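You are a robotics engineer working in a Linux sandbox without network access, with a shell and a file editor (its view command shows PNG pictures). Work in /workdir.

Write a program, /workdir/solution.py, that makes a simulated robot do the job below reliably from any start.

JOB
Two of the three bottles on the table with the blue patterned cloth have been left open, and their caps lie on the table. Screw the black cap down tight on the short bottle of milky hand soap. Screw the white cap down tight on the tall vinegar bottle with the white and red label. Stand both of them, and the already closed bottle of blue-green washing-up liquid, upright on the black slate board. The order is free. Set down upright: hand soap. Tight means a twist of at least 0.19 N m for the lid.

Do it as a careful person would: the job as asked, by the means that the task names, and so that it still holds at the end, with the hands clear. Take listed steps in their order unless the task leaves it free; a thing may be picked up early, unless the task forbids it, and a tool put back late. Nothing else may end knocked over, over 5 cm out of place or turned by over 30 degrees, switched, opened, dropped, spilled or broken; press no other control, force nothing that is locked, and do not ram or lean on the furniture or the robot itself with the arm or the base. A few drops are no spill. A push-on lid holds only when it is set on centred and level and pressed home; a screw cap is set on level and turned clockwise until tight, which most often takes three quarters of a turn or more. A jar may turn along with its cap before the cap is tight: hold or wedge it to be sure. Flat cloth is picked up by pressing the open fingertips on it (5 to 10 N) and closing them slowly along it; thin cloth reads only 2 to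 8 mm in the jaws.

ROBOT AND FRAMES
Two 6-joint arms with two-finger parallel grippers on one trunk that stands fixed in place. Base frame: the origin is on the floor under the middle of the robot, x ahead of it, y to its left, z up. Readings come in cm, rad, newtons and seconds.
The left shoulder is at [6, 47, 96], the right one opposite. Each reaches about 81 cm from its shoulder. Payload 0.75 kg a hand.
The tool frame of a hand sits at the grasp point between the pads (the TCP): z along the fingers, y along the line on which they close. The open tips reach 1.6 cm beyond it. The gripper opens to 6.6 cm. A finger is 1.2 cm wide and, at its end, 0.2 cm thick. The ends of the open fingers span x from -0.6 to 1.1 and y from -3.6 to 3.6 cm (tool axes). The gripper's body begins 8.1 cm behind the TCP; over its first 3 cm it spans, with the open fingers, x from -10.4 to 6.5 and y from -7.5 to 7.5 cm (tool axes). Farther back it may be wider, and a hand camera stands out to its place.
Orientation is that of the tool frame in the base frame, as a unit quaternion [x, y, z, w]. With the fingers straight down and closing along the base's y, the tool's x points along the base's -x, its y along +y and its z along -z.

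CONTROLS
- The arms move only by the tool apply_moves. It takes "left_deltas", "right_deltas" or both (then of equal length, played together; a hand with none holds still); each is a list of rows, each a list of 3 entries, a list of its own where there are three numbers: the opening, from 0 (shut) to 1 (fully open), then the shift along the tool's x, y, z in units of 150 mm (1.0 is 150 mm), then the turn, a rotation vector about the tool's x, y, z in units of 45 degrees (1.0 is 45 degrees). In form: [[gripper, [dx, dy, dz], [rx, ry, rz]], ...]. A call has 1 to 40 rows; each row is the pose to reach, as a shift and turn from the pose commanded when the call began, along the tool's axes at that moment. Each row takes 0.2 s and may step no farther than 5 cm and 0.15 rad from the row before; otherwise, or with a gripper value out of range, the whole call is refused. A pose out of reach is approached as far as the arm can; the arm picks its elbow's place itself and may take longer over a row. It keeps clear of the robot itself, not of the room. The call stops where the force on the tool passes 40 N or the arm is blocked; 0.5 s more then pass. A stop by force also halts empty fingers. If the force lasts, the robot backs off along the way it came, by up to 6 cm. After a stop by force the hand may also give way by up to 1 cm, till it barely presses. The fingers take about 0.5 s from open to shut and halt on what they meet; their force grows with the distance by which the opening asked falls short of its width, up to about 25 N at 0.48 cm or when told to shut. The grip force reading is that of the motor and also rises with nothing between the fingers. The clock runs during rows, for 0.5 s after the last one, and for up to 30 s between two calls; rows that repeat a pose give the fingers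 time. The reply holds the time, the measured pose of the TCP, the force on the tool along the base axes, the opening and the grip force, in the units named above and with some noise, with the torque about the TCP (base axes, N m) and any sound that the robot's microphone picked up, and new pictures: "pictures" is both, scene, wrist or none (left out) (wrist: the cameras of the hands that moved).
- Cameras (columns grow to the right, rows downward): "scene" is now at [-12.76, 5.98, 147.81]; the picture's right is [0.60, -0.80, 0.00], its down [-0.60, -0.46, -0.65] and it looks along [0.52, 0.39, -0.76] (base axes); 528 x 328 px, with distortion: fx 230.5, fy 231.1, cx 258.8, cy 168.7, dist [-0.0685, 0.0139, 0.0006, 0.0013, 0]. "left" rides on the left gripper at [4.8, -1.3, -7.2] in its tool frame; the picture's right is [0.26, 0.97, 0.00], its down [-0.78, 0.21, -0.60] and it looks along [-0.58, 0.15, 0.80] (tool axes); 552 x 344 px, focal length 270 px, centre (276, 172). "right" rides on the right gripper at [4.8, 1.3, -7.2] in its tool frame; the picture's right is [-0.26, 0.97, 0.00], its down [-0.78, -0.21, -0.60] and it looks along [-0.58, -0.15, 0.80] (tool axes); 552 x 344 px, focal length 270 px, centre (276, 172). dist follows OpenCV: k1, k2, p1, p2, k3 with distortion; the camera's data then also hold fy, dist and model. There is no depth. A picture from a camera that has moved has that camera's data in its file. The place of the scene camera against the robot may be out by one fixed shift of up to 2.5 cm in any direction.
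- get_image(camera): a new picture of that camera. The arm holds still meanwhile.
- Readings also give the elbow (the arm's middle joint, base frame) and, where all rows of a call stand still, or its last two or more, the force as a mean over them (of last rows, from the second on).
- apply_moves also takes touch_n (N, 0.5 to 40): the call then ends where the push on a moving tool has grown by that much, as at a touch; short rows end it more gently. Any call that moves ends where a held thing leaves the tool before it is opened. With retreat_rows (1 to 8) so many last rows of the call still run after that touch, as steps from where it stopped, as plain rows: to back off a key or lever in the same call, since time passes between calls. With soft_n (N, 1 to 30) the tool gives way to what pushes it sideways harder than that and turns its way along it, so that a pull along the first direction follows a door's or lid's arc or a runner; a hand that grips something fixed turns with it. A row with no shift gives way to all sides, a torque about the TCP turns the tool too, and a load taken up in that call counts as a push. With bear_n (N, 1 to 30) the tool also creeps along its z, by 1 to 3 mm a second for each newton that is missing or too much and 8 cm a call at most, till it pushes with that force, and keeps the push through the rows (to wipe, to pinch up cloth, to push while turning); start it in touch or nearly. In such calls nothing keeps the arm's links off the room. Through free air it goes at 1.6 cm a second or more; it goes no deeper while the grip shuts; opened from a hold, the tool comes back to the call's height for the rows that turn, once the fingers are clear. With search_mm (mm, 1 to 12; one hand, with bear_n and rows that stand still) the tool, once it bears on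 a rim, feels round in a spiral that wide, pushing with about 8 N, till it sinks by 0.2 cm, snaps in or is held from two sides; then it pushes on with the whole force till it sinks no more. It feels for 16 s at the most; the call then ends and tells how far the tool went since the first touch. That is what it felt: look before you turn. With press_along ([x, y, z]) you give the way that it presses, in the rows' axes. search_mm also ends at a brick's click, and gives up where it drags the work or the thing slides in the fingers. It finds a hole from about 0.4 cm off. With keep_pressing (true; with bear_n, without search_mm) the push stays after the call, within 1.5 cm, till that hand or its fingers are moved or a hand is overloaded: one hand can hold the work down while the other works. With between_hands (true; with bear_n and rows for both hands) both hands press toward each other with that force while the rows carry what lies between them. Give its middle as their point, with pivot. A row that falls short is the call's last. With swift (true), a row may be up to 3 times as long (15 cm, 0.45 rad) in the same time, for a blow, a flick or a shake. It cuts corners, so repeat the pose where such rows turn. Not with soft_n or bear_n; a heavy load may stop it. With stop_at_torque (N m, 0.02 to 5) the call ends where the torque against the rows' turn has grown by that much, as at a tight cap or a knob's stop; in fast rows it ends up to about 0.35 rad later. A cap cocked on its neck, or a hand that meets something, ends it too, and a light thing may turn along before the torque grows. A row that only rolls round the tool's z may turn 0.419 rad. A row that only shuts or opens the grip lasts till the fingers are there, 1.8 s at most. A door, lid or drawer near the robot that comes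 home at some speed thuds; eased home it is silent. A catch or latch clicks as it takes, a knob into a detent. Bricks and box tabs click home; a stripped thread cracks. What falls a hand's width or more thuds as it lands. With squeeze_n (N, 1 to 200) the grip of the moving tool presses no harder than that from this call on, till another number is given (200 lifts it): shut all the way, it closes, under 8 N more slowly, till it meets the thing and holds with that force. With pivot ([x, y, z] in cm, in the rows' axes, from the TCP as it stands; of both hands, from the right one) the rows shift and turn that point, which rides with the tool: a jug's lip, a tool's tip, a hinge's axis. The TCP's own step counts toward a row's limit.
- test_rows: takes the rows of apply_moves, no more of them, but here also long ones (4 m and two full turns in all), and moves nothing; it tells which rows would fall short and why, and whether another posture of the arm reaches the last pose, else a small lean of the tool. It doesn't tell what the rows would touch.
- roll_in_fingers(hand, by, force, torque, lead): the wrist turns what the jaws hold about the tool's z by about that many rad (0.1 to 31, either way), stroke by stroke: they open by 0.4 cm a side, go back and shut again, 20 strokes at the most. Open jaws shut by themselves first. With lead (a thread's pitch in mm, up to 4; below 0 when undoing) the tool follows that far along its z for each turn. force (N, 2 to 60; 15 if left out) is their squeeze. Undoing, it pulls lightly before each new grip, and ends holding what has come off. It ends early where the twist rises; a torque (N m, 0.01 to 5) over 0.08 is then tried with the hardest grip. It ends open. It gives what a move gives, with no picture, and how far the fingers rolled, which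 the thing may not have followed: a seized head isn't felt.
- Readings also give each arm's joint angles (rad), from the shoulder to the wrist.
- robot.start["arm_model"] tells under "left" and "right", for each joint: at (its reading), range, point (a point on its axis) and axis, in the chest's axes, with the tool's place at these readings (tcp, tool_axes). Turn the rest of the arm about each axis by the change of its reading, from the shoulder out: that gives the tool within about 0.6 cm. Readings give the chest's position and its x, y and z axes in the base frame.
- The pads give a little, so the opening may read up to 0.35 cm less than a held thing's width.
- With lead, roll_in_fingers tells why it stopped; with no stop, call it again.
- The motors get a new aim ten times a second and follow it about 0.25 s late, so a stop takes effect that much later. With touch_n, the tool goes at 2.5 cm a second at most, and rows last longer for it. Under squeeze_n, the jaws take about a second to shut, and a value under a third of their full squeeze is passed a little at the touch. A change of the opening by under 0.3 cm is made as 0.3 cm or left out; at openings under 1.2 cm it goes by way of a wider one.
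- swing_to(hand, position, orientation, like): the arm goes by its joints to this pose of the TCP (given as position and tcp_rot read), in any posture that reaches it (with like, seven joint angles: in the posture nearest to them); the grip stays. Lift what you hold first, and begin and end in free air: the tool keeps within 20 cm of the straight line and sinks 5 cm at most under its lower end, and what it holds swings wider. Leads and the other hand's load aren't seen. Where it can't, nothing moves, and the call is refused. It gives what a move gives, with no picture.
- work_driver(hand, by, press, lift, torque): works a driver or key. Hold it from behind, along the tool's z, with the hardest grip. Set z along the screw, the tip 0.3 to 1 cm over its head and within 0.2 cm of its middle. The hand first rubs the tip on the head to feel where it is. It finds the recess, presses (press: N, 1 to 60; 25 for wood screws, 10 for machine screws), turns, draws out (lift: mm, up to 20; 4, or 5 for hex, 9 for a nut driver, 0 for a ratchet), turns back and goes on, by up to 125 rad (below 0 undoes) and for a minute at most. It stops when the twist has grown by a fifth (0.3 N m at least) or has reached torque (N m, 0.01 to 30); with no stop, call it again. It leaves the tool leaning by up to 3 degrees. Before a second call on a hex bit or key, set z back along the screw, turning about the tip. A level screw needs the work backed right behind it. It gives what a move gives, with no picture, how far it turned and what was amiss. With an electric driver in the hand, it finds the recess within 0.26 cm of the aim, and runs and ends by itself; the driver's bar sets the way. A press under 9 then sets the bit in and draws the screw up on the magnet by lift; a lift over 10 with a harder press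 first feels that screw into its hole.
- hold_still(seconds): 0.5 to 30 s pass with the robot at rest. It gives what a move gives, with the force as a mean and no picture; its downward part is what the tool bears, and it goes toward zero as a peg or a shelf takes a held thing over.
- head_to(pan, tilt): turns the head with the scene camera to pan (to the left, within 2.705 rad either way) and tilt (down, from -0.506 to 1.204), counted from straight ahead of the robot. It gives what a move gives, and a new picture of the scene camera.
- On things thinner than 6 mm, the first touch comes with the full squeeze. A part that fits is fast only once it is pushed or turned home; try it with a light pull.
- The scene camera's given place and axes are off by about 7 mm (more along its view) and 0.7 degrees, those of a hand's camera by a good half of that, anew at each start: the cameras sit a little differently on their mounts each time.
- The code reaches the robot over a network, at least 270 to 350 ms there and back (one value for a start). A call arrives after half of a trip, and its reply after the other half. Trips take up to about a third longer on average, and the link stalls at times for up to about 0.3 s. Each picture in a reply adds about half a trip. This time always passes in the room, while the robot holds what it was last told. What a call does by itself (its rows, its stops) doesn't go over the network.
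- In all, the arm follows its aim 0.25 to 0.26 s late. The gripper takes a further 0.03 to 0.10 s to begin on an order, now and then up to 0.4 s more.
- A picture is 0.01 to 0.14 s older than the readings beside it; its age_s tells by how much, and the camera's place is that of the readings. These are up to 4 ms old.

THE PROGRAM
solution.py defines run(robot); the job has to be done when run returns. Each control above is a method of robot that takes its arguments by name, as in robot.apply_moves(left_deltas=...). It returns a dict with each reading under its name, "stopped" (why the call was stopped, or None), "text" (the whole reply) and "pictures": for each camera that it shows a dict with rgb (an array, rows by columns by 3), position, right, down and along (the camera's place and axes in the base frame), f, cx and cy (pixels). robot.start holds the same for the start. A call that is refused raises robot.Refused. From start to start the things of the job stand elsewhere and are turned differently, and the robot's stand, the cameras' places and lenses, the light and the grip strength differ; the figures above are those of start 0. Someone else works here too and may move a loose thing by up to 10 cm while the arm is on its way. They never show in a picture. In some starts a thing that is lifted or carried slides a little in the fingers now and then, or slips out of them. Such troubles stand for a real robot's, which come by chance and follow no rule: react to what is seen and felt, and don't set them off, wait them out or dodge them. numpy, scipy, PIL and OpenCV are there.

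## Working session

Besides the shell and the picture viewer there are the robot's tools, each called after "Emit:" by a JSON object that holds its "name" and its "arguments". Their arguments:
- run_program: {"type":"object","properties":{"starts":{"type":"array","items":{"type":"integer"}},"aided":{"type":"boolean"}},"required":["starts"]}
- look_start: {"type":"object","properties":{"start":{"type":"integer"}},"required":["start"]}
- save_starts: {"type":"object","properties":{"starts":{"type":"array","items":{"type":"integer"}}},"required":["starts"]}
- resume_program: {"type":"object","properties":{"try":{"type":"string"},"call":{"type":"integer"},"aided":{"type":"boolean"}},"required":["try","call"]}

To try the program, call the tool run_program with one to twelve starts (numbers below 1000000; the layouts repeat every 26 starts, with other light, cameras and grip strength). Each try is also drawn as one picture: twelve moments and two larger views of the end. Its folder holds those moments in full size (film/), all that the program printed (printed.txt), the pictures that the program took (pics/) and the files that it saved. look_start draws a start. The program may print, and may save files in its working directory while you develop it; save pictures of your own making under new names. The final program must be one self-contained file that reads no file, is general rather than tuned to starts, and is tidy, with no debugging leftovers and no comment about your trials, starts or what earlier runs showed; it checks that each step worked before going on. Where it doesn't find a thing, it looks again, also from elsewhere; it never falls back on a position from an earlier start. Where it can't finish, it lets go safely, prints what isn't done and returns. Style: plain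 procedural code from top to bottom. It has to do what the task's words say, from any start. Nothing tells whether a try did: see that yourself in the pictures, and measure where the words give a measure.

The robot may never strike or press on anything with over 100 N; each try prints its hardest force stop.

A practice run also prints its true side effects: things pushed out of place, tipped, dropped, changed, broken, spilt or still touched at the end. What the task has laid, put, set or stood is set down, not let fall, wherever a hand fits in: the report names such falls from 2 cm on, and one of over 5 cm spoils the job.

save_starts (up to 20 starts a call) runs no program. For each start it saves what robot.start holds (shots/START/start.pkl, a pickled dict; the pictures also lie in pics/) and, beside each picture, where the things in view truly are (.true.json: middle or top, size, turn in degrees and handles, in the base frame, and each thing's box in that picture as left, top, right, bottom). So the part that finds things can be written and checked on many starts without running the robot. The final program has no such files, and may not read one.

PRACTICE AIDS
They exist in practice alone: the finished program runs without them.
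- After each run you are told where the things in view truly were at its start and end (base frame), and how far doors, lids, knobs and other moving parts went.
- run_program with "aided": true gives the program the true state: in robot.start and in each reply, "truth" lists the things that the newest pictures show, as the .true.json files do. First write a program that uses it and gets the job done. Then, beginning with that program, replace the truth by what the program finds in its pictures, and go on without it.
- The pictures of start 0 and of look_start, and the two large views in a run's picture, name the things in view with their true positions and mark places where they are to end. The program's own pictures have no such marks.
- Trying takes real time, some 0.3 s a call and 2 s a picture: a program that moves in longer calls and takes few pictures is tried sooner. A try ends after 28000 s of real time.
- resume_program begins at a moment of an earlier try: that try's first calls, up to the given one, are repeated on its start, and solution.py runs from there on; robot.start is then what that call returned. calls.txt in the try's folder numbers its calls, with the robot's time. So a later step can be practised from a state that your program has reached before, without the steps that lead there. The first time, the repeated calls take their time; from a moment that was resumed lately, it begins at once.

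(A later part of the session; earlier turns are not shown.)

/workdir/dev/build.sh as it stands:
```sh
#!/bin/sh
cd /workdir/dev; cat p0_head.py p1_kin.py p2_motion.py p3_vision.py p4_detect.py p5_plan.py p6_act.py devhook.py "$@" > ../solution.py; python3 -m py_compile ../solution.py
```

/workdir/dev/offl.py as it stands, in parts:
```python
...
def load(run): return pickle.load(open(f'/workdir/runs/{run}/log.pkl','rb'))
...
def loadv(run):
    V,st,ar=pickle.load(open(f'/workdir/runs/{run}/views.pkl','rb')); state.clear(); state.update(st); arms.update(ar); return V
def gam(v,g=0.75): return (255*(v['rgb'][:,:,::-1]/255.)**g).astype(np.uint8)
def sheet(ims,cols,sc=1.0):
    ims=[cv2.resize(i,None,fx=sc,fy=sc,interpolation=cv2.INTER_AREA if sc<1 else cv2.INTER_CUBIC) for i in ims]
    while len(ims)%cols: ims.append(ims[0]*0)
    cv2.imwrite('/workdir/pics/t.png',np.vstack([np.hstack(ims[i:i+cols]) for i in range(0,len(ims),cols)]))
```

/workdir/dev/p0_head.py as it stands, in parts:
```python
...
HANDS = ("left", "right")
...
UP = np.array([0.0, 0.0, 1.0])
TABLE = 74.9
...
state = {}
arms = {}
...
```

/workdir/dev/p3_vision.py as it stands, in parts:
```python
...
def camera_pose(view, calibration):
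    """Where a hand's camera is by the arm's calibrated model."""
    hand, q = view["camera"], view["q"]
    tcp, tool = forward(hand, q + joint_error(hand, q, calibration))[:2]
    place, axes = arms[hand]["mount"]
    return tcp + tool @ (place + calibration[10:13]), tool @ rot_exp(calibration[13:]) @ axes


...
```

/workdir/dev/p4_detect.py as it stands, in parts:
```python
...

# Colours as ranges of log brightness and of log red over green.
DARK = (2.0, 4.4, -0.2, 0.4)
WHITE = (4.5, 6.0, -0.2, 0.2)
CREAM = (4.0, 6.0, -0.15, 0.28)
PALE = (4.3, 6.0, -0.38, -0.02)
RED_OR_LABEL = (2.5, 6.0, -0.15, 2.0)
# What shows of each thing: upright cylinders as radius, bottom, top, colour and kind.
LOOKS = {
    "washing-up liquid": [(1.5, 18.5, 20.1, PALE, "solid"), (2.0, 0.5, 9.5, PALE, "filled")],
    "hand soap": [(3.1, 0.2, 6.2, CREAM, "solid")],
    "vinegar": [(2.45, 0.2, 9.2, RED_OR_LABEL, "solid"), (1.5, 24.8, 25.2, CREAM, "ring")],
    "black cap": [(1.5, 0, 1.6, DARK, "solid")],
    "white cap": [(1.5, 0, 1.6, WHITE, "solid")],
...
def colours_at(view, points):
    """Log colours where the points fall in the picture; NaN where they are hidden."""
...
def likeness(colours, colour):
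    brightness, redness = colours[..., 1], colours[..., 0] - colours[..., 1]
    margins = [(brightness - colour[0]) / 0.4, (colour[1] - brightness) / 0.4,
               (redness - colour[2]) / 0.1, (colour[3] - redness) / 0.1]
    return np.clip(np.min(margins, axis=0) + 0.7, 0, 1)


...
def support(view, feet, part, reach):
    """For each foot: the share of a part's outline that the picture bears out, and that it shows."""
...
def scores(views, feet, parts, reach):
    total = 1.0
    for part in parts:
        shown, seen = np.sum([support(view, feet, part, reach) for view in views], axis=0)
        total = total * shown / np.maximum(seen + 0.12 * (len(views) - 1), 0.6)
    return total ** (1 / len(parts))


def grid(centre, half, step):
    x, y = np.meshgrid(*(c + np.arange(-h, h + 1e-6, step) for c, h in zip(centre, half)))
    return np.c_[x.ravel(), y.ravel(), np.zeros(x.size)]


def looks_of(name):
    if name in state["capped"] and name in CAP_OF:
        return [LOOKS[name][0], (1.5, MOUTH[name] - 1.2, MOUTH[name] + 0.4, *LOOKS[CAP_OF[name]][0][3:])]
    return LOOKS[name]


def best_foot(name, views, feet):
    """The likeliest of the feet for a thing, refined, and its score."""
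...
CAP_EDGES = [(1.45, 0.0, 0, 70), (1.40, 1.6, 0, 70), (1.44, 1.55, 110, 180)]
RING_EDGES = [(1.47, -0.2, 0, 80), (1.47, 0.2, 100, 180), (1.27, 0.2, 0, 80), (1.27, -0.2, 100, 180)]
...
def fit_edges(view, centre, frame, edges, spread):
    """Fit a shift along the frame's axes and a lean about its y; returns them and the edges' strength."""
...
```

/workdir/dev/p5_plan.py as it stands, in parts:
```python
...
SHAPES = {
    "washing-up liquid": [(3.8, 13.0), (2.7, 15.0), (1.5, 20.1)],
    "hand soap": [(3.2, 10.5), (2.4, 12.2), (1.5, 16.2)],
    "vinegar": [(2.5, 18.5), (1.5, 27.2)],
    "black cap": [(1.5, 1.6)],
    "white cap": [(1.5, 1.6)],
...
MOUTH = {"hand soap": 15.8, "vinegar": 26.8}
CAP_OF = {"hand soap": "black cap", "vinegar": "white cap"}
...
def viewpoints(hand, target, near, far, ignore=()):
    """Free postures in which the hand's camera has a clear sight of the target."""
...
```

View /workdir/pics/t.png

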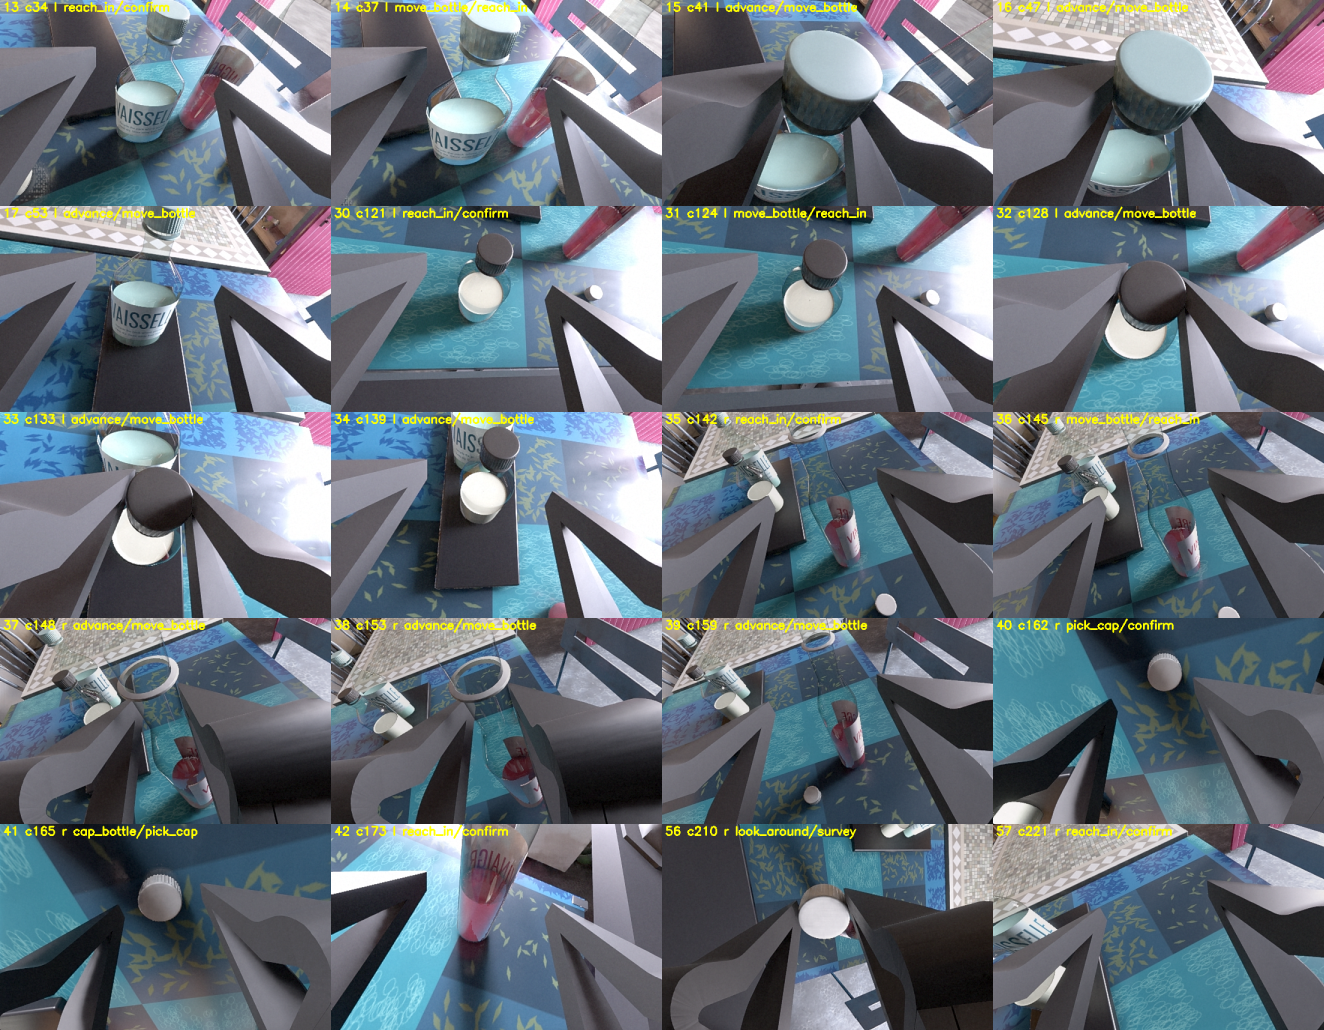

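```bash
cd /workdir/dev
cat >> offl.py <<'E'
KEY={'washing-up liquid':'wash','hand soap':'hand','vinegar':'vine'}
HALF={'washing-up liquid':9.9,'hand soap':7.9,'vinegar':13.4}
def truths(run):
    "true feet by call number, carried forward"
    L=load(run); now={}; out={}
    for n,(c,r,a) in enumerate(L):
        T=r.get('truth')
        if T:
            for t in T:
                for k,p in KEY.items():
                    if t['name'].startswith(p): now[k]=np.array(t['centre'])-HALF[k]*UP
                if t['name'].startswith('slate'): now['slate']=np.array(t['centre'])
            for t in T:
                if t['name']=='lid' and t['centre'][2]<77:
                    c=np.array(t['centre'])-0.8*UP
                    ks=[k for k in('black cap','white cap') if k in now and np.linalg.norm(now[k]-c)<1]
                    if not ks: ks=['black cap' if c[1]>now.get('slate',[0,0])[1]+5 and 'black cap' not in now else 'white cap']
                    now[ks[0]]=c
        out[n]=dict(now)
    return out
def gauge(V,T):
    v=[v for v in V if v['things']][0]; t=T[v['call']]
    return np.mean([v['things'][k]-t[k] for k in v['things'] if k in t],0)
def target_of(v):
    tcp,ax=v['pose']; return min(v['things'],key=lambda k:np.linalg.norm(np.cross(v['things'][k][:2].tolist()+[tcp[2]]-tcp,np.r_[ax[:2,2],0]))+0.3*np.linalg.norm((v['things'][k]-tcp)[:2]))
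E
cat > t_near.py <<'E'
from offl import *
MOUTH['washing-up liquid']=19.7
def find_top(view,name,foot):
    capped=name in state['capped']
    c=foot+(MOUTH[name]-(1.2 if capped else 1.75))*UP
    return fit_edges(view,c,np.eye(3),CAP_EDGES if capped else RING_EDGES,[1.2,1.2,0.4,0.001])
for run in sys.argv[1:]:
    V=loadv(run); T=truths(run); g=gauge(V,T); print(run,g)
    for i,v in enumerate(V):
        if v['by'] in('move_bottle/reach_in','advance/move_bottle','reach_in/confirm') and v['things']:
            name=target_of(v)
            if name not in MOUTH: continue
            state['capped']=v['capped']; state['slate']=v['slate']; t=T[v['call']][name]+g
            tcp,ax=v['pose']; d=np.r_[ax[:2,2],0]; d/=np.linalg.norm(d); F=np.c_[d,np.cross(UP,d),UP]
            if np.linalg.norm((t-tcp)[:2])>12: continue
            fit,s=find_top(v,name,t)
            fs=[find_top(v,name,t+o)[1] for o in ([3.5,0,0],[-3.5,0,0],[0,3.5,0],[0,-3.5,0])]
            print(i,v['by'][-9:],name[:5],name in v['capped'],'dist %.1f'%((t-tcp)@d),'fit-true',fit[:3]@F,'%.2f'%s,'false',np.array(fs))
E
python3 t_near.py 025_start0 025_start1 025_start2 025_start4
```

```text
025_start0 [-0.23 -0.09  0.17]
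13 n/confirm washi True dist 7.5 fit-true [-0.13  0.12  0.02] 0.68 false [0.25 0.19 0.32 0.34]
14 /reach_in washi True dist 4.6 fit-true [-0.32  0.16  0.1 ] 0.70 false [0.28 0.2  0.33 0.33]
15 ve_bottle washi True dist 0.1 fit-true [-0.02  0.2   0.01] 0.64 false [0.2  0.18 0.38 0.15]
17 ve_bottle washi True dist 7.4 fit-true [-0.21  0.27 -0.04] 0.63 false [0.38 0.32 0.24 0.37]
18 n/confirm hand  False dist 7.5 fit-true [ 0.25  0.   -0.2 ] 0.54 false [0.33 0.24 0.3  0.34]
19 /reach_in hand  False dist 4.4 fit-true [ 0.27 -0.04 -0.26] 0.60 false [0.37 0.19 0.28 0.27]
20 ve_bottle hand  False dist 0.3 fit-true [ 0.18 -0.06 -0.28] 0.55 false [0.22 0.26 0.44 0.19]
22 ve_bottle hand  False dist 7.8 fit-true [ 0.24  0.13 -0.26] 0.52 false [0.16 0.22 0.26 0.35]
25 n/confirm hand  False dist 7.4 fit-true [ 0.   -0.    0.01] 0.00 false [0.   0.   0.   0.23]
30 n/confirm hand  True dist 7.8 fit-true [-0.25  0.14 -0.03] 0.58 false [0.17 0.26 0.35 0.32]
43 n/confirm hand  True dist 7.8 fit-true [-0.24  0.1  -0.04] 0.57 false [0.17 0.28 0.35 0.32]
70 n/confirm hand  True dist 7.7 fit-true [-0.23  0.11 -0.03] 0.57 false [0.15 0.27 0.37 0.32]
025_start1 [ 0.03 -0.44 -0.01]
14 n/confirm washi True dist 8.1 fit-true [-0.06  0.35  0.28] 0.60 false [0.28 0.2  0.33 0.23]
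15 /reach_in washi True dist 3.8 fit-true [-0.06  0.32  0.34] 0.61 false [0.29 0.12 0.25 0.28]
16 ve_bottle washi True dist -0.5 fit-true [0.12 0.42 0.29] 0.45 false [0.41 0.1  0.28 0.35]
18 ve_bottle washi True dist 7.8 fit-true [-0.47 -0.26  0.27] 0.36 false [0.17 0.27 0.24 0.26]
19 n/confirm hand  False dist 8.1 fit-true [-0.26 -0.27  0.1 ] 0.49 false [0.22 0.29 0.3  0.38]
20 /reach_in hand  False dist 4.6 fit-true [ 0.15 -0.33 -0.34] 0.61 false [0.28 0.35 0.29 0.3 ]
21 ve_bottle hand  False dist 0.2 fit-true [ 0.16 -0.16 -0.33] 0.57 false [0.24 0.28 0.46 0.27]
22 ve_bottle hand  False dist 0.2 fit-true [ 0.19 -0.12 -0.44] 0.58 false [0.22 0.32 0.4  0.28]
23 ve_bottle hand  False dist 7.6 fit-true [ 0.18 -0.32 -0.31] 0.57 false [0.28 0.29 0.3  0.36]
26 n/confirm hand  False dist 7.5 fit-true [ 0.   -0.01 -0.  ] 0.00 false [0.  0.2 0.  0. ]
31 n/confirm hand  True dist 6.0 fit-true [ 0.17 -0.23  0.05] 0.65 false [0.34 0.38 0.27 0.29]
32 /reach_in hand  True dist 3.3 fit-true [ 0.21 -0.28  0.1 ] 0.66 false [0.35 0.39 0.28 0.38]
33 ve_bottle hand  True dist 0.0 fit-true [ 0.09 -0.28  0.22] 0.68 false [0.28 0.35 0.27 0.43]
34 ve_bottle washi True dist 8.6 fit-true [-0.88  1.73 -0.23] 0.38 false [0.   0.36 0.44 0.  ]
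35 ve_bottle hand  True dist 6.5 fit-true [-0.02 -0.49  0.09] 0.61 false [0.29 0.46 0.33 0.42]
38 n/confirm vineg False dist 7.8 fit-true [-0.01 -0.    0.  ] 0.00 false [0. 0. 0. 0.]
55 n/confirm vineg False dist 7.8 fit-true [0.01 0.   0.  ] 0.00 false [0. 0. 0. 0.]
72 n/confirm vineg False dist 7.3 fit-true [ 0.    0.01 -0.  ] 0.00 false [0. 0. 0. 0.]
89 n/confirm vineg False dist 7.7 fit-true [-0.   -0.01 -0.01] 0.00 false [0. 0. 0. 0.]
025_start2 [ 0.14 -0.28  0.25]
13 n/confirm washi True dist 7.7 fit-true [-0.62 -0.03  0.09] 0.51 false [0.44 0.3  0.25 0.31]
14 /reach_in washi True dist 3.6 fit-true [-0.23  0.02 -0.05] 0.53 false [0.35 0.27 0.29 0.25]
15 ve_bottle washi True dist -0.8 fit-true [-0.22 -0.16 -0.09] 0.61 false [0.25 0.3  0.31 0.3 ]
17 ve_bottle washi True dist 7.6 fit-true [ 0.27 -0.1  -0.23] 0.50 false [0.29 0.43 0.23 0.27]
18 n/confirm hand  False dist 7.8 fit-true [ 0.29  0.13 -0.18] 0.50 false [0.28 0.36 0.31 0.31]
19 /reach_in hand  False dist 4.5 fit-true [ 0.23  0.09 -0.23] 0.59 false [0.26 0.23 0.26 0.24]
20 ve_bottle hand  False dist 0.2 fit-true [ 0.15  0.07 -0.25] 0.64 false [0.24 0.35 0.54 0.31]
25 n/confirm hand  False dist 7.5 fit-true [-0.    0.01 -0.  ] 0.00 false [0.   0.   0.   0.24]
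30 n/confirm hand  True dist 5.9 fit-true [-0.22  0.16  0.12] 0.61 false [0.4  0.5  0.28 0.37]
31 /reach_in hand  True dist 3.7 fit-true [-0.16  0.17  0.  ] 0.63 false [0.34 0.54 0.31 0.28]
32 ve_bottle hand  True dist 0.3 fit-true [-0.15  0.23  0.05] 0.67 false [0.3  0.39 0.24 0.28]
33 ve_bottle washi True dist 8.1 fit-true [ 0.01  0.   -0.  ] 0.00 false [0.  0.4 0.  0. ]
34 ve_bottle hand  True dist 6.6 fit-true [-0.15  0.02 -0.1 ] 0.63 false [0.34 0.5  0.41 0.28]
35 n/confirm vineg False dist 7.1 fit-true [ 0.01  0.17 -0.19] 0.51 false [0.27 0.32 0.33 0.32]
36 /reach_in vineg False dist 5.2 fit-true [-0.16  0.08 -0.15] 0.52 false [0.26 0.3  0.39 0.34]
37 ve_bottle vineg False dist 0.8 fit-true [ 0.12  0.3  -0.37] 0.50 false [0.31 0.33 0.36 0.31]
39 ve_bottle vineg False dist 8.7 fit-true [-0.86  0.04 -0.11] 0.49 false [0.32 0.29 0.29 0.31]
42 n/confirm vineg False dist 7.8 fit-true [ 0.01  0.   -0.  ] 0.00 false [0. 0. 0. 0.]
74 n/confirm vineg False dist 7.6 fit-true [-0.01 -0.01 -0.01] 0.00 false [0. 0. 0. 0.]
025_start4 [-0.66 -0.09  0.23]
14 n/confirm washi True dist 7.6 fit-true [-0.65 -0.    0.19] 0.64 false [0.25 0.18 0.3  0.37]
15 /reach_in washi True dist 4.5 fit-true [-0.41 -0.02  0.11] 0.66 false [0.27 0.11 0.21 0.28]
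16 ve_bottle washi True dist 0.4 fit-true [-0.03 -0.04  0.04] 0.65 false [0.29 0.12 0.32 0.2 ]
18 ve_bottle washi True dist 7.9 fit-true [-0.7  -0.06  0.12] 0.60 false [0.26 0.23 0.32 0.52]
19 n/confirm hand  False dist 7.9 fit-true [ 0.14 -0.04 -0.22] 0.53 false [0.27 0.27 0.25 0.28]
20 /reach_in hand  False dist 4.3 fit-true [ 0.17 -0.04 -0.29] 0.61 false [0.3  0.26 0.27 0.25]
21 ve_bottle hand  False dist 0.2 fit-true [ 0.14 -0.12 -0.36] 0.57 false [0.16 0.18 0.36 0.18]
22 ve_bottle hand  False dist 0.1 fit-true [ 0.07 -0.04 -0.05] 0.55 false [0.14 0.19 0.35 0.29]
23 ve_bottle hand  False dist 7.8 fit-true [ 0.3  -0.05 -0.31] 0.53 false [0.24 0.2  0.25 0.33]
26 n/confirm hand  False dist 7.5 fit-true [-0.   -0.01 -0.  ] 0.00 false [0.   0.21 0.   0.28]
31 n/confirm hand  True dist 5.8 fit-true [-0.21 -0.02  0.07] 0.73 false [0.24 0.47 0.38 0.35]
32 /reach_in hand  True dist 3.7 fit-true [-0.15 -0.03  0.05] 0.70 false [0.24 0.46 0.39 0.3 ]
33 ve_bottle hand  True dist 0.4 fit-true [-0.18  0.04  0.04] 0.70 false [0.23 0.4  0.31 0.22]
34 ve_bottle washi True dist 10.3 fit-true [-0.01 -0.    0.  ] 0.00 false [0.   0.25 0.   0.  ]
35 ve_bottle hand  True dist 6.8 fit-true [-0.19 -0.12 -0.09] 0.67 false [0.39 0.54 0.39 0.27]
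36 n/confirm vineg False dist 7.5 fit-true [ 0.43 -0.22 -0.33] 0.51 false [0.33 0.25 0.31 0.29]
37 /reach_in vineg False dist 4.5 fit-true [ 0.41 -0.22 -0.37] 0.68 false [0.25 0.25 0.27 0.19]
38 ve_bottle vineg False dist 0.3 fit-true [ 0.2  -0.17 -0.26] 0.68 false [0.21 0.22 0.3  0.24]
39 ve_bottle vineg False dist 0.7 fit-true [-0.25 -0.4  -0.22] 0.61 false [0.25 0.34 0.32 0.23]
40 ve_bottle vineg False dist 8.4 fit-true [ 0.34 -0.24 -0.24] 0.49 false [0.38 0.28 0.23 0.24]
43 n/confirm vineg False dist 7.8 fit-true [-0.01 -0.   -0.  ] 0.00 false [0. 0. 0. 0.]
```

```bash
cd /workdir/dev; cat > t_surv.py <<'E'
from offl import *
import itertools
def evaluate(runs,names=SHAPES,near=True,far=True):
  for run in runs:
    V=loadv(run); T=truths(run); g=gauge(V,T)
    groups=[list(x) for k,x in itertools.groupby(V,lambda v:v['by']=='look_around/survey') if k]
    slate=[v['slate'] for v in V if v['slate']][0]; state['slate']=slate
    for v in V: v.pop('log',None)
    if far:
      for G in groups:
        state['capped']=G[-1]['capped']; t=T[G[-1]['call']]; out=[]
        held=any(v['gap']<4 for v in G)
        for name in names:
            if name in('black cap',) and 'hand soap' in state['capped']: continue
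            if name=='white cap' and (held or 'vinegar' in state['capped']): continue
            if name not in t: continue
            p=t[name]+g; f,s=best_foot(name,G,grid(p,(0.9,0.9),0.3))
            feet=grid((51,state['middle']),(33,40),0.42); feet=feet[np.linalg.norm((feet-p)[:,:2],axis=1)>2.5]
            f2,s2=best_foot(name,G,feet)
            out.append('%s %.2f/%.2f e%.1f%s'%(name[:5],s,s2,np.linalg.norm((f-p)[:2]),' !!' if s<1.3*s2 else ''))
        print(run,G[-1]['call'],' | '.join(out))
    if near:
      for i,v in enumerate(V):
        if v['by'] in('move_bottle/reach_in','reach_in/confirm','cap_bottle/reach_in','pick_cap/confirm','cap_bottle/pick_cap'):
            name=target_of(v) if 'pick' not in v['by'] else min([k for k in v['things'] if 'cap' in k],key=lambda k:np.linalg.norm(v['things'][k]-v['pose'][0]))
            if name not in names: continue
            state['capped']=v['capped']; p=T[v['call']][name]+g
            if np.linalg.norm((p-v['pose'][0])[:2])>12: continue
            f,s=best_foot(name,[v],grid(p,(1.2,1.2),0.3))
            feet=grid(p,(8,8),0.3); feet=feet[np.linalg.norm((feet-p)[:,:2],axis=1)>3.5]
            f2,s2=best_foot(name,[v],feet[::2])
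            print('   ',i,v['by'],name[:5],'%.2f/%.2f'%(s,s2),(f-p)[:2],' !!' if s<1.3*s2 or s<0.3 else '')
if __name__=='__main__': evaluate(sys.argv[1:])
E
time python3 t_surv.py 025_start0 025_start1 025_start2 025_start4
```

```text
025_start0 32 washi 0.24/0.20 e0.9 !! | hand  0.19/0.10 e1.1 | vineg 0.18/0.06 e1.3 | black 0.14/0.19 e1.0 !! | white 0.12/0.21 e1.4 !!
025_start0 155 washi 0.22/0.24 e1.0 !! | hand  0.47/0.04 e0.1 | vineg 0.46/0.05 e0.2 | white 0.67/0.24 e0.2
025_start0 194 washi 0.14/0.23 e1.0 !! | hand  0.46/0.04 e0.1 | vineg 0.50/0.05 e0.1 | white 0.76/0.20 e0.1
025_start0 231 washi 0.24/0.22 e0.4 !! | hand  0.38/0.05 e0.1 | vineg 0.50/0.04 e0.1 | white 0.66/0.36 e0.2
    13 reach_in/confirm washi 0.45/0.10 [0.2 0.2] 
    14 move_bottle/reach_in washi 0.43/0.10 [0.24 0.17] 
    18 reach_in/confirm hand  0.48/0.12 [0.15 0.22] 
    19 move_bottle/reach_in hand  0.61/0.14 [0.   0.12] 
    23 pick_cap/confirm black 1.00/0.19 [0.  0.1] 
    24 cap_bottle/pick_cap black 1.00/0.27 [-0.03  0.02] 
    25 reach_in/confirm hand  1.00/0.25 [0.33 0.23] 
    26 cap_bottle/reach_in hand  0.93/0.19 [0.38 0.2 ] 
    30 reach_in/confirm hand  0.05/0.05 [0.25 1.53]  !!
    43 reach_in/confirm hand  0.05/0.06 [0.25 1.53]  !!
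    70 reach_in/confirm hand  0.04/0.05 [0.4 1.5]  !!
025_start1 33 washi 0.33/0.26 e1.2 !! | hand  0.07/0.11 e1.5 !! | vineg 0.08/0.08 e1.0 !! | black 0.02/0.17 e1.4 !! | white 0.06/0.16 e1.3 !!
025_start1 193 washi 0.26/0.27 e0.5 !! | hand  0.28/0.05 e0.4 | vineg 0.45/0.07 e0.0
025_start1 251 washi 0.00/0.23 e1.3 !! | hand  0.28/0.04 e0.4 | vineg 0.28/0.06 e0.1
025_start1 311 washi 0.00/0.22 e1.3 !! | hand  0.33/0.05 e0.3 | vineg 0.28/0.08 e0.1
    14 reach_in/confirm washi 0.86/0.18 [-0.62  0.04] 
    15 move_bottle/reach_in washi 0.77/0.13 [-0.6   0.07] 
    19 reach_in/confirm hand  0.64/0.11 [-0.23  0.43] 
    20 move_bottle/reach_in hand  0.53/0.08 [-0.3   0.38] 
    24 pick_cap/confirm black 0.93/0.00 [0.01 0.58] 
    25 cap_bottle/pick_cap black 0.79/0.00 [-0.02  0.77] 
    26 reach_in/confirm hand  0.47/0.08 [0.4 0.1] 
    27 cap_bottle/reach_in hand  0.53/0.04 [0.44 0.08] 
    31 reach_in/confirm hand  0.62/0.01 [ 0.28 -0.08] 
    32 move_bottle/reach_in hand  0.54/0.09 [0.35 0.  ] 
    36 pick_cap/confirm white 1.00/0.01 [-0.2   0.15] 
    37 cap_bottle/pick_cap white 1.00/0.00 [-0.18  0.17] 
    38 reach_in/confirm vineg 0.00/0.00 [-1.2 -1.2]  !!
    53 pick_cap/confirm white 0.43/0.00 [-0.05 -0.33] 
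    54 cap_bottle/pick_cap white 0.08/0.00 [-0.05 -0.33]  !!
    55 reach_in/confirm vineg 0.00/0.00 [-1.2 -1.2]  !!
    70 pick_cap/confirm white 0.99/0.00 [ 0.   -0.27] 
    71 cap_bottle/pick_cap white 0.18/0.00 [-0.05 -0.33]  !!
    72 reach_in/confirm vineg 0.00/0.00 [-1.2 -1.2]  !!
    87 pick_cap/confirm white 0.88/0.00 [ 0.02 -0.3 ] 
    88 cap_bottle/pick_cap white 0.06/0.00 [-0.05 -0.32]  !!
    89 reach_in/confirm vineg 0.00/0.00 [-1.2 -1.2]  !!
025_start2 31 washi 0.37/0.23 e0.7 | hand  0.11/0.14 e1.8 !! | vineg 0.22/0.05 e0.7 | black 0.16/0.32 e1.1 !! | white 0.22/0.30 e1.1 !!
025_start2 210 washi 0.14/0.22 e0.4 !! | hand  0.32/0.05 e0.3 | vineg 0.17/0.08 e0.3
025_start2 258 washi 0.00/0.24 e1.4 !! | hand  0.28/0.05 e0.3 | vineg 0.36/0.04 e0.3 | white 0.48/0.25 e0.1
025_start2 308 washi 0.16/0.17 e0.9 !! | hand  0.31/0.05 e0.3 | vineg 0.39/0.05 e0.2
    13 reach_in/confirm washi 0.87/0.48 [ 0.19 -0.93] 
    14 move_bottle/reach_in washi 0.78/0.33 [0.43 0.32] 
    18 reach_in/confirm hand  0.73/0.10 [0.15 0.11] 
    19 move_bottle/reach_in hand  0.69/0.11 [0.12 0.13] 
    23 pick_cap/confirm black 1.00/0.00 [0.15 0.1 ] 
    24 cap_bottle/pick_cap black 1.00/0.09 [0.2 0.1] 
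    25 reach_in/confirm hand  1.00/0.13 [-0.03  0.08] 
    26 cap_bottle/reach_in hand  1.00/0.07 [-0.05  0.05] 
    30 reach_in/confirm hand  0.62/0.13 [-0.2  0.3] 
    31 move_bottle/reach_in hand  0.66/0.06 [-0.13  0.25] 
    35 reach_in/confirm vineg 0.40/0.05 [-0.88  0.18] 
    36 move_bottle/reach_in vineg 0.48/0.08 [-0.35  0.07] 
    40 pick_cap/confirm white 0.43/0.01 [-0.22 -0.03] 
    41 cap_bottle/pick_cap white 0.39/0.02 [-0.2  -0.05] 
    42 reach_in/confirm vineg 0.00/0.00 [-1.2 -1.2]  !!
    72 pick_cap/confirm white 0.29/0.02 [-0.1   0.05]  !!
    73 cap_bottle/pick_cap white 0.13/0.02 [-0.58 -0.2 ]  !!
    74 reach_in/confirm vineg 0.00/0.00 [-1.2 -1.2]  !!
025_start4 34 washi 0.21/0.27 e1.1 !! | hand  0.13/0.12 e1.4 !! | vineg 0.08/0.06 e1.3 | black 0.05/0.23 e1.7 !! | white 0.09/0.22 e1.4 !!
025_start4 209 washi 0.13/0.20 e0.5 !! | hand  0.49/0.07 e0.2 | vineg 0.41/0.05 e0.2
025_start4 259 washi 0.02/0.17 e1.1 !! | hand  0.48/0.06 e0.2 | vineg 0.58/0.08 e0.3 | white 0.31/0.23 e0.1
025_start4 300 washi 0.13/0.23 e1.3 !! | hand  0.21/0.05 e0.3 | vineg 0.52/0.07 e0.3 | white 0.26/0.31 e0.1 !!
    14 reach_in/confirm washi 0.77/0.32 [-0.08  0.3 ] 
    15 move_bottle/reach_in washi 0.83/0.47 [-0.05  0.27] 
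    19 reach_in/confirm hand  0.93/0.07 [0.07 0.12] 
    20 move_bottle/reach_in hand  0.88/0.06 [0.1 0.1] 
    24 pick_cap/confirm black 1.00/0.07 [-0.13  0.05] 
    25 cap_bottle/pick_cap black 1.00/0.12 [-0.15  0.05] 
    26 reach_in/confirm hand  0.69/0.17 [0.27 0.18] 
    27 cap_bottle/reach_in hand  0.68/0.17 [0.23 0.12] 
    31 reach_in/confirm hand  0.67/0.06 [-0.2  -0.05] 
    32 move_bottle/reach_in hand  0.66/0.10 [-0.18  0.13] 
    36 reach_in/confirm vineg 0.49/0.08 [-0.1   0.23] 
    37 move_bottle/reach_in vineg 0.56/0.05 [-0.13  0.17] 
    41 pick_cap/confirm white 1.00/0.07 [0.12 0.11] 
    42 cap_bottle/pick_cap white 1.00/0.07 [0.15 0.12] 
    43 reach_in/confirm vineg 0.00/0.00 [-1.2 -1.2]  !!
real	1m9.011s
user	1m8.481s
sys	0m4.843s
```

```bash
cd /workdir/dev; python3 - <<'E'
s=open('offl.py').read()
s=s.replace("arms.update(ar); return V","arms.update(ar)\n    for v in V:\n        v['t'],v['R']=camera_pose(v,arms[v['camera']]['calibration']); v.pop('log',None)\n    return V")
open('offl.py','w').write(s)
E
cat > t_col2.py <<'E'
from offl import *
ims=[]
for run in sys.argv[1:]:
    V=loadv(run); T=truths(run); g=gauge(V,T); state['slate']=[v['slate'] for v in V if v['slate']][0]
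    for cam in HANDS:
        im=np.zeros((400,500,3),np.uint8)
        def P(c): return np.c_[(c[:,0]-c[:,1])*250+350,200-(c[:,2]-c[:,1])*250].astype(int)
        cv2.line(im,(350,0),(350,400),(80,80,80)); cv2.line(im,(0,200),(500,200),(80,80,80))
        for stage in (0,1):
          for v in V:
            if v['camera']!=cam or v['by']!='look_around/survey': continue
            t=T[v['call']]
            if stage==0:
                pts=np.random.uniform([22,state['middle']-35,75],[80,state['middle']+35,75],(300,3))
                c=colours_at(v,pts[None])[0]; c=c[np.isfinite(c[:,0])&(c[:,1]>4.3)]
                for p in P(c): cv2.circle(im,tuple(p.tolist()),0,(255,120,0),-1)
            else:
              for name,h,col in(('washing-up liquid',9.5,(0,255,0)),('washing-up liquid',20.1,(0,255,255)),('hand soap',6.2,(255,255,255)),('vinegar',9.2,(0,0,255)),('white cap',1.6,(255,0,255))):
                if name not in t: continue
                c=colours_at(v,(t[name]+g+h*UP)[None,None])[0]
                if np.isfinite(c).all(): cv2.circle(im,tuple(P(c)[0].tolist()),2,col,-1)
        cv2.putText(im,run+cam,(5,18),0,0.6,(255,255,255)); ims.append(im)
sheet(ims,3,0.9)
E
python3 t_col2.py 025_start0 025_start1 025_start2 025_start4
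```

```text
(no output)
```

View /workdir/pics/t.png

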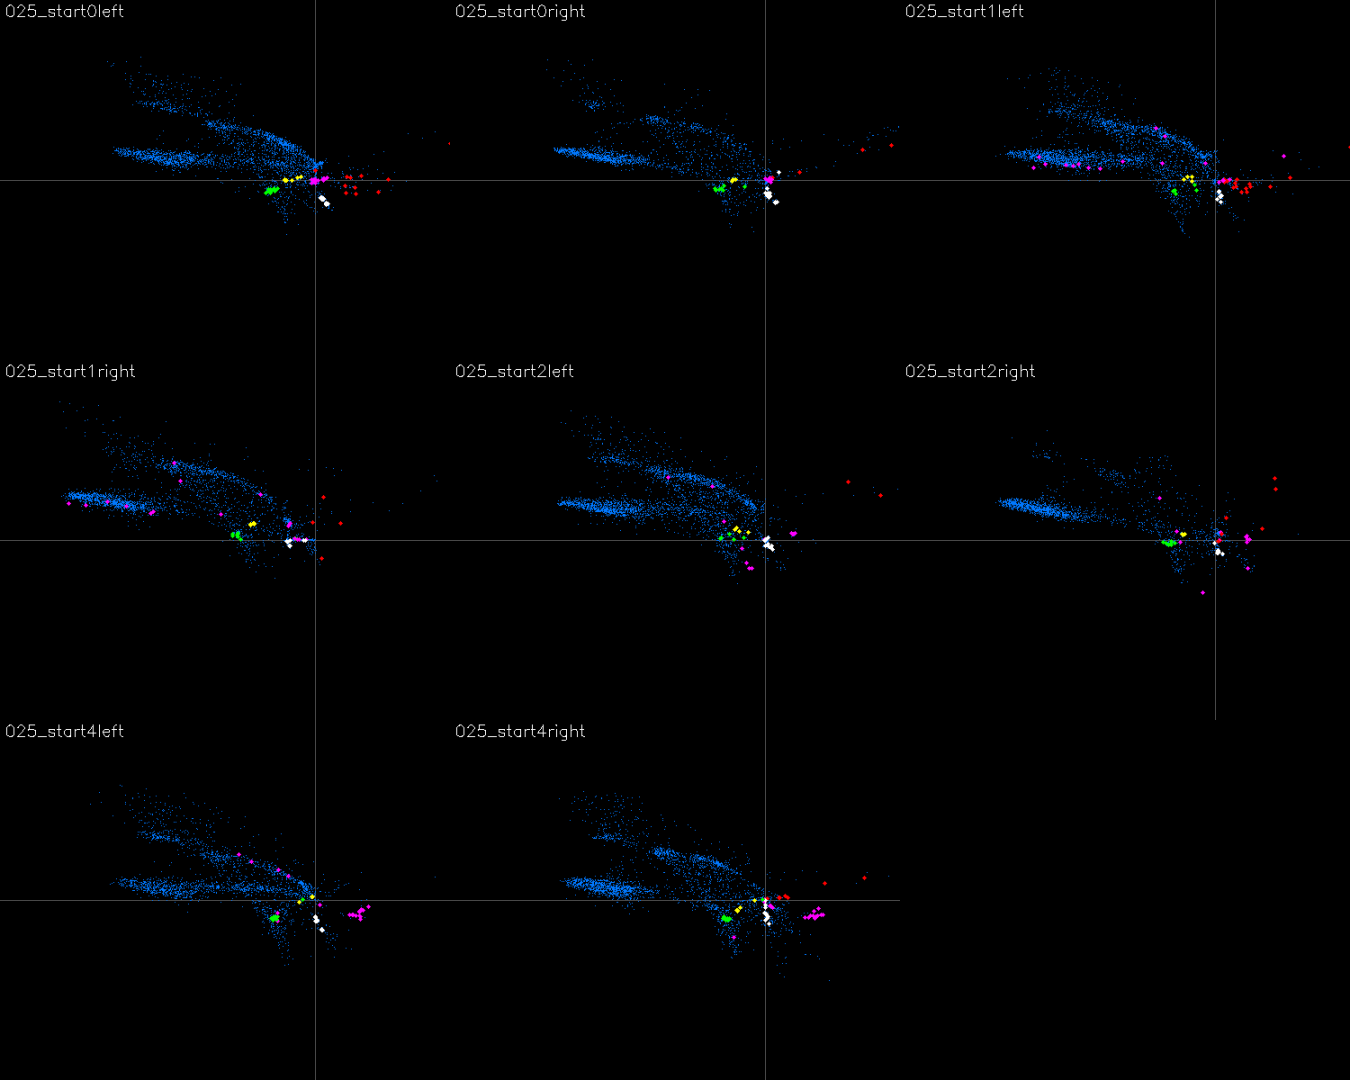

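```bash
cd /workdir/dev; python3 - <<'E'
s=open('p4_detect.py').read()
s=s.replace('''# Colours as ranges of log brightness and of log red over green.
DARK = (2.0, 4.4, -0.2, 0.4)
WHITE = (4.5, 6.0, -0.2, 0.2)
CREAM = (4.0, 6.0, -0.15, 0.28)
PALE = (4.3, 6.0, -0.38, -0.02)
RED_OR_LABEL = (2.5, 6.0, -0.15, 2.0)''','''# Colours as ranges of log brightness and of log red over green, and the most log blue over green.
DARK = (2.0, 4.4, -0.2, 0.4, 0.5)
WHITE = (4.5, 6.0, -0.2, 0.3, 0.16)
GREY = (2.0, 6.0, -0.2, 0.4, 0.3)
CREAM = (4.0, 6.0, -0.15, 0.28, 0.16)
PALE = (4.3, 6.0, -0.38, -0.02, 0.1)
RED_OR_LABEL = (2.5, 6.0, -0.15, 2.0, 0.5)''')
s=s.replace('''    brightness, redness = colours[..., 1], colours[..., 0] - colours[..., 1]
    margins = [(brightness - colour[0]) / 0.4, (colour[1] - brightness) / 0.4,
               (redness - colour[2]) / 0.1, (colour[3] - redness) / 0.1]''','''    red, green, blue = np.moveaxis(colours, -1, 0)
    margins = [(green - colour[0]) / 0.4, (colour[1] - green) / 0.4, (red - green - colour[2]) / 0.1,
               (colour[3] - red + green) / 0.1, (colour[4] - blue + green) / 0.1]''')
s=s.replace('''    total = 1.0
    for part in parts:
        shown, seen = np.sum([support(view, feet, part, reach) for view in views], axis=0)
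        total = total * shown / np.maximum(seen + 0.12 * (len(views) - 1), 0.6)
    return total ** (1 / len(parts))''','''    """How well the pictures bear out a thing on each foot; a part out of sight counts for little."""
    total = 1.0
    for part in parts:
        shown, seen = np.sum([support(view, feet, part, reach) for view in views], axis=0)
        total = total * shown / np.maximum(seen + 0.12 * (len(views) - 1), 0.6)
    return total ** (1 / len(parts))''')
s=s.replace('''(1.5, MOUTH[name] - 1.2, MOUTH[name] + 0.4, *LOOKS[CAP_OF[name]][0][3:])]''','''(1.5, MOUTH[name] - 1.2, MOUTH[name] + 0.4, GREY, "solid")]''')
open('p4_detect.py','w').write(s)
E
python3 - <<'E'
import sys; sys.path.insert(0,'/workdir/dev')
from t_surv import *
evaluate(['025_start0','025_start1','025_start2','025_start4'],near=False)
L=load('025_start0'); print(L[0][1]['truth'])
E
```

```text
025_start0 32 washi 0.40/0.13 e0.2 | hand  0.55/0.06 e0.1 | vineg 0.53/0.06 e0.1 | black 0.48/0.20 e0.2 | white 0.80/0.20 e0.2
025_start0 155 washi 0.22/0.18 e1.0 !! | hand  0.50/0.09 e0.1 | vineg 0.44/0.05 e0.2 | white 0.67/0.27 e0.2
025_start0 194 washi 0.14/0.09 e1.0 | hand  0.51/0.09 e0.1 | vineg 0.50/0.05 e0.1 | white 0.76/0.24 e0.1
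025_start0 231 washi 0.24/0.11 e0.3 | hand  0.45/0.07 e0.2 | vineg 0.50/0.04 e0.1 | white 0.66/0.39 e0.2
025_start1 33 washi 0.59/0.15 e0.2 | hand  0.48/0.09 e0.2 | vineg 0.36/0.05 e0.1 | black 0.58/0.23 e0.2 | white 0.67/0.19 e0.3
025_start1 193 washi 0.26/0.27 e0.5 !! | hand  0.41/0.06 e0.4 | vineg 0.45/0.07 e0.0
025_start1 251 washi 0.00/0.15 e1.3 !! | hand  0.33/0.07 e0.4 | vineg 0.28/0.06 e0.1
025_start1 311 washi 0.00/0.22 e1.3 !! | hand  0.33/0.07 e0.4 | vineg 0.28/0.07 e0.1
025_start2 31 washi 0.58/0.15 e0.0 | hand  0.56/0.05 e0.1 | vineg 0.39/0.06 e0.2 | black 0.74/0.19 e0.1 | white 0.79/0.26 e0.1
025_start2 210 washi 0.14/0.07 e0.4 | hand  0.44/0.08 e0.2 | vineg 0.17/0.08 e0.3
025_start2 258 washi 0.00/0.05 e1.4 !! | hand  0.43/0.07 e0.1 | vineg 0.36/0.04 e0.3 | white 0.48/0.25 e0.0
025_start2 308 washi 0.15/0.10 e0.8 | hand  0.45/0.08 e0.2 | vineg 0.39/0.05 e0.2
025_start4 34 washi 0.52/0.20 e0.1 | hand  0.61/0.07 e0.1 | vineg 0.43/0.05 e0.1 | black 0.67/0.26 e0.1 | white 0.61/0.24 e0.1
025_start4 209 washi 0.13/0.11 e0.5 !! | hand  0.52/0.10 e0.3 | vineg 0.41/0.05 e0.2
025_start4 259 washi 0.02/0.13 e1.1 !! | hand  0.53/0.10 e0.3 | vineg 0.58/0.08 e0.3 | white 0.77/0.23 e0.1
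025_start4 300 washi 0.13/0.11 e1.2 !! | hand  0.41/0.09 e0.3 | vineg 0.52/0.07 e0.3 | white 0.77/0.31 e0.1
[{'name': 'washing-up liquid bottle', 'centre': [30.8, 18.3, 84.8], 'size': [7.6, 4.5, 19.8], 'yaw': 74.0, 'tilt': 0, 'foot_top_z': [74.9, 94.7]}, {'name': 'slate board', 'centre': [67.9, 17.2, 75.8], 'size': [33.0, 13.0, 1.8], 'yaw': -170.0, 'tilt': 0, 'foot_top_z': [74.9, 76.7]}, {'name': 'hand soap bottle', 'centre': [42.0, 34.0, 82.8], 'size': [6.4, 6.4, 15.8], 'yaw': 0.0, 'tilt': 0, 'foot_top_z': [74.9, 90.7]}, {'name': 'vinegar cleaner bottle', 'centre': [45.6, 12.7, 88.3], 'size': [5.0, 5.0, 26.8], 'yaw': -153.0, 'tilt': 0, 'foot_top_z': [74.9, 101.7]}, {'name': 'lid', 'centre': [30.8, 18.3, 94.2], 'size': [3.0, 3.0, 1.6], 'yaw': 74.0, 'tilt': 0, 'foot_top_z': [93.4, 95.0]}, {'name': 'lid', 'centre': [32.0, 37.0, 75.7], 'size': [3.0, 3.0, 1.6], 'yaw': 0.0, 'tilt': 0, 'foot_top_z': [74.9, 76.5]}]
```

```bash
cd /workdir/runs; cat */printed.txt | grep -i "stopped" | sed 's/.*stopped: //' | sed 's/[0-9.]\+/N/g' | cut -c1-200 | sort | uniq -c | sort -rn | head -20; cd ../dev; python3 - <<'E'
from offl import *
L=load('025_start1'); print(L[110][1]['text']); print([k for k in L[110][1]])
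import collections
for run in sorted(glob.glob('/workdir/runs/*/log.pkl')):
    try: L=pickle.load(open(run,'rb'))
    except Exception as e: continue
    for x in L:
        r=x[1]
        if isinstance(r,dict) and r.get('stopped') and 'torque' not in r['stopped'] : print(run[14:25],r['stopped'][:250])
E
```

```text
     11 stopped in row N (left hand): the torque grew by the amount asked; the commanded pose is now the measured one
      4 stopped in row N (left hand): it sank and bears again, or is held from two sides; the commanded pose is now the measured one
      1 time_s: N|left_position: [N, N, N]|left_tcp_rot: [N, -N, N, N]|left_wrist_force: [N, -N, N]|left_mean force: [N, N, N]|left_moment: [N, N, -N]| stopped in row N (left hand): it sank and bears again, o
      1 time_s: N|left_position: [N, N, N]|left_tcp_rot: [N, -N, N, N]|left_wrist_force: [N, -N, N]|left_mean force: [N, -N, N]|left_moment: [N, N, -N]|le stopped in row N (left hand): it sank and bears again
      1 time_s: N|left_position: [N, N, N]|left_tcp_rot: [N, -N, N, N]|left_wrist_force: [N, -N, N]|left_mean force: [N, -N, N]|left_moment: [N, N, -N]| stopped in row N (left hand): it sank and bears again, 
      1 the force on the tool changed by as much as was asked; the commanded pose is now the measured one
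      1 the arm has no room for the strokes
      1 stopped in row N (left hand): the force on the tool passed its limit at N N (the readings are from after the stop); the commanded pose is now the mea
      1     right [N, -N, N] [-N, N, -N, -N] [N, N, N, N, -N, N, -N] [N, N, N] [-N, N, -N] stopped in row N (right hand): the force on the tool passed its limit at N N (the readings are from after the stop); 
time_s: 293.3
left_position: [42.1, 10.83, 91.51]
left_tcp_rot: [0.955, 0.295, -0.029, -0.001]
left_wrist_force: [-2.5, 2.3, 0.7]
left_moment: [-0.26, -0.14, -0.32]
left_finger_gap: 2.8
left_grip_force: 24.0
left_joint angles: [0.768, 0.618, 0.0, 1.14, 0.049, 1.414, -1.784]
left_elbow: [22.01, 31.59, 116.99]
right_position: [41.82, 9.38, 81.67]
right_tcp_rot: [0.816, 0.239, 0.478, -0.218]
right_wrist_force: [2.8, 3.7, -0.8]
right_moment: [0.08, 0.16, 0.17]
right_finger_gap: 6.08
right_grip_force: 24.5
right_joint angles: [1.108, 0.897, 0.0, 1.382, -2.089, 0.408, -0.688]
right_elbow: [18.11, -22.71, 110.12]
left joints allow a turn about the tool's z of: [1.222, -4.712]
chest position: [-0.01, -0.01, 96.0]
chest axes: [[1.0, 0.0, 0.0], [0.0, 1.0, 0.0], [0.0, 0.0, 1.0]]
head pan, tilt: [0.0, 0.902]
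stopped in row 34 (left hand): the torque grew by the amount asked; the commanded pose is now the measured one
['stopped', 'text', 'time_s', 'left_position', 'left_tcp_rot', 'left_wrist_force', 'left_moment', 'left_finger_gap', 'left_grip_force', 'left_joint angles', 'left_elbow', 'right_position', 'right_tcp_rot', 'right_wrist_force', 'right_moment', 'right_finger_gap', 'right_grip_force', 'right_joint angles', 'right_elbow', "left joints allow a turn about the tool's z of", 'chest position', 'chest axes', 'head pan, tilt', 'stopped in row 34 (left hand)', 'truth', 'pictures']
007_start1/ the arm has no room for the strokes
007_start1/ the force on the tool changed by as much as was asked; the commanded pose is now the measured one
014_start4/ stopped in row 2 (left hand): the force on the tool passed its limit at 40 N (the readings are from after the stop); the commanded pose is now the measured one
018_start4/ stopped in row 4 (left hand): it sank and bears again, or is held from two sides; the commanded pose is now the measured one
018_start4/ stopped in row 4 (left hand): it sank and bears again, or is held from two sides; the commanded pose is now the measured one
018_start4/ stopped in row 4 (left hand): it sank and bears again, or is held from two sides; the commanded pose is now the measured one
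020_start4/ stopped in row 6 (left hand): it sank and bears again, or is held from two sides; the commanded pose is now the measured one
```

```bash
cd /workdir/dev; cat > t_vp.py <<'E'
from offl import *
V=loadv('025_start0'); state['unsure']=True
L=load('025_start0'); state['reply']=L[33][1]; state['slate']=None
for x,y in((74,19),(80,20),(80,-15),(64,0),(30,0),(25,37),(25,-30),(50,45)):
  for h in (0,10):
    print(x,y,h,[len(viewpoints(hand,np.array([x,y,TABLE+h]),40,56)) for hand in HANDS],[len(viewpoints(hand,np.array([x,y,TABLE+h]),32,50)) for hand in HANDS])
E
python3 t_vp.py
```

```text
74 19 0 [33, 0] [6, 0]
74 19 10 [22, 0] [19, 0]
80 20 0 [12, 0] [0, 0]
80 20 10 [7, 0] [6, 0]
80 -15 0 [0, 3] [0, 0]
80 -15 10 [0, 1] [0, 2]
64 0 0 [22, 16] [7, 3]
64 0 10 [15, 12] [19, 12]
30 0 0 [321, 304] [199, 195]
30 0 10 [219, 206] [285, 296]
25 37 0 [239, 2] [259, 1]
25 37 10 [2, 0] [198, 0]
25 -30 0 [17, 364] [5, 434]
25 -30 10 [4, 20] [3, 331]
50 45 0 [453, 0] [243, 0]
50 45 10 [275, 0] [503, 0]
```

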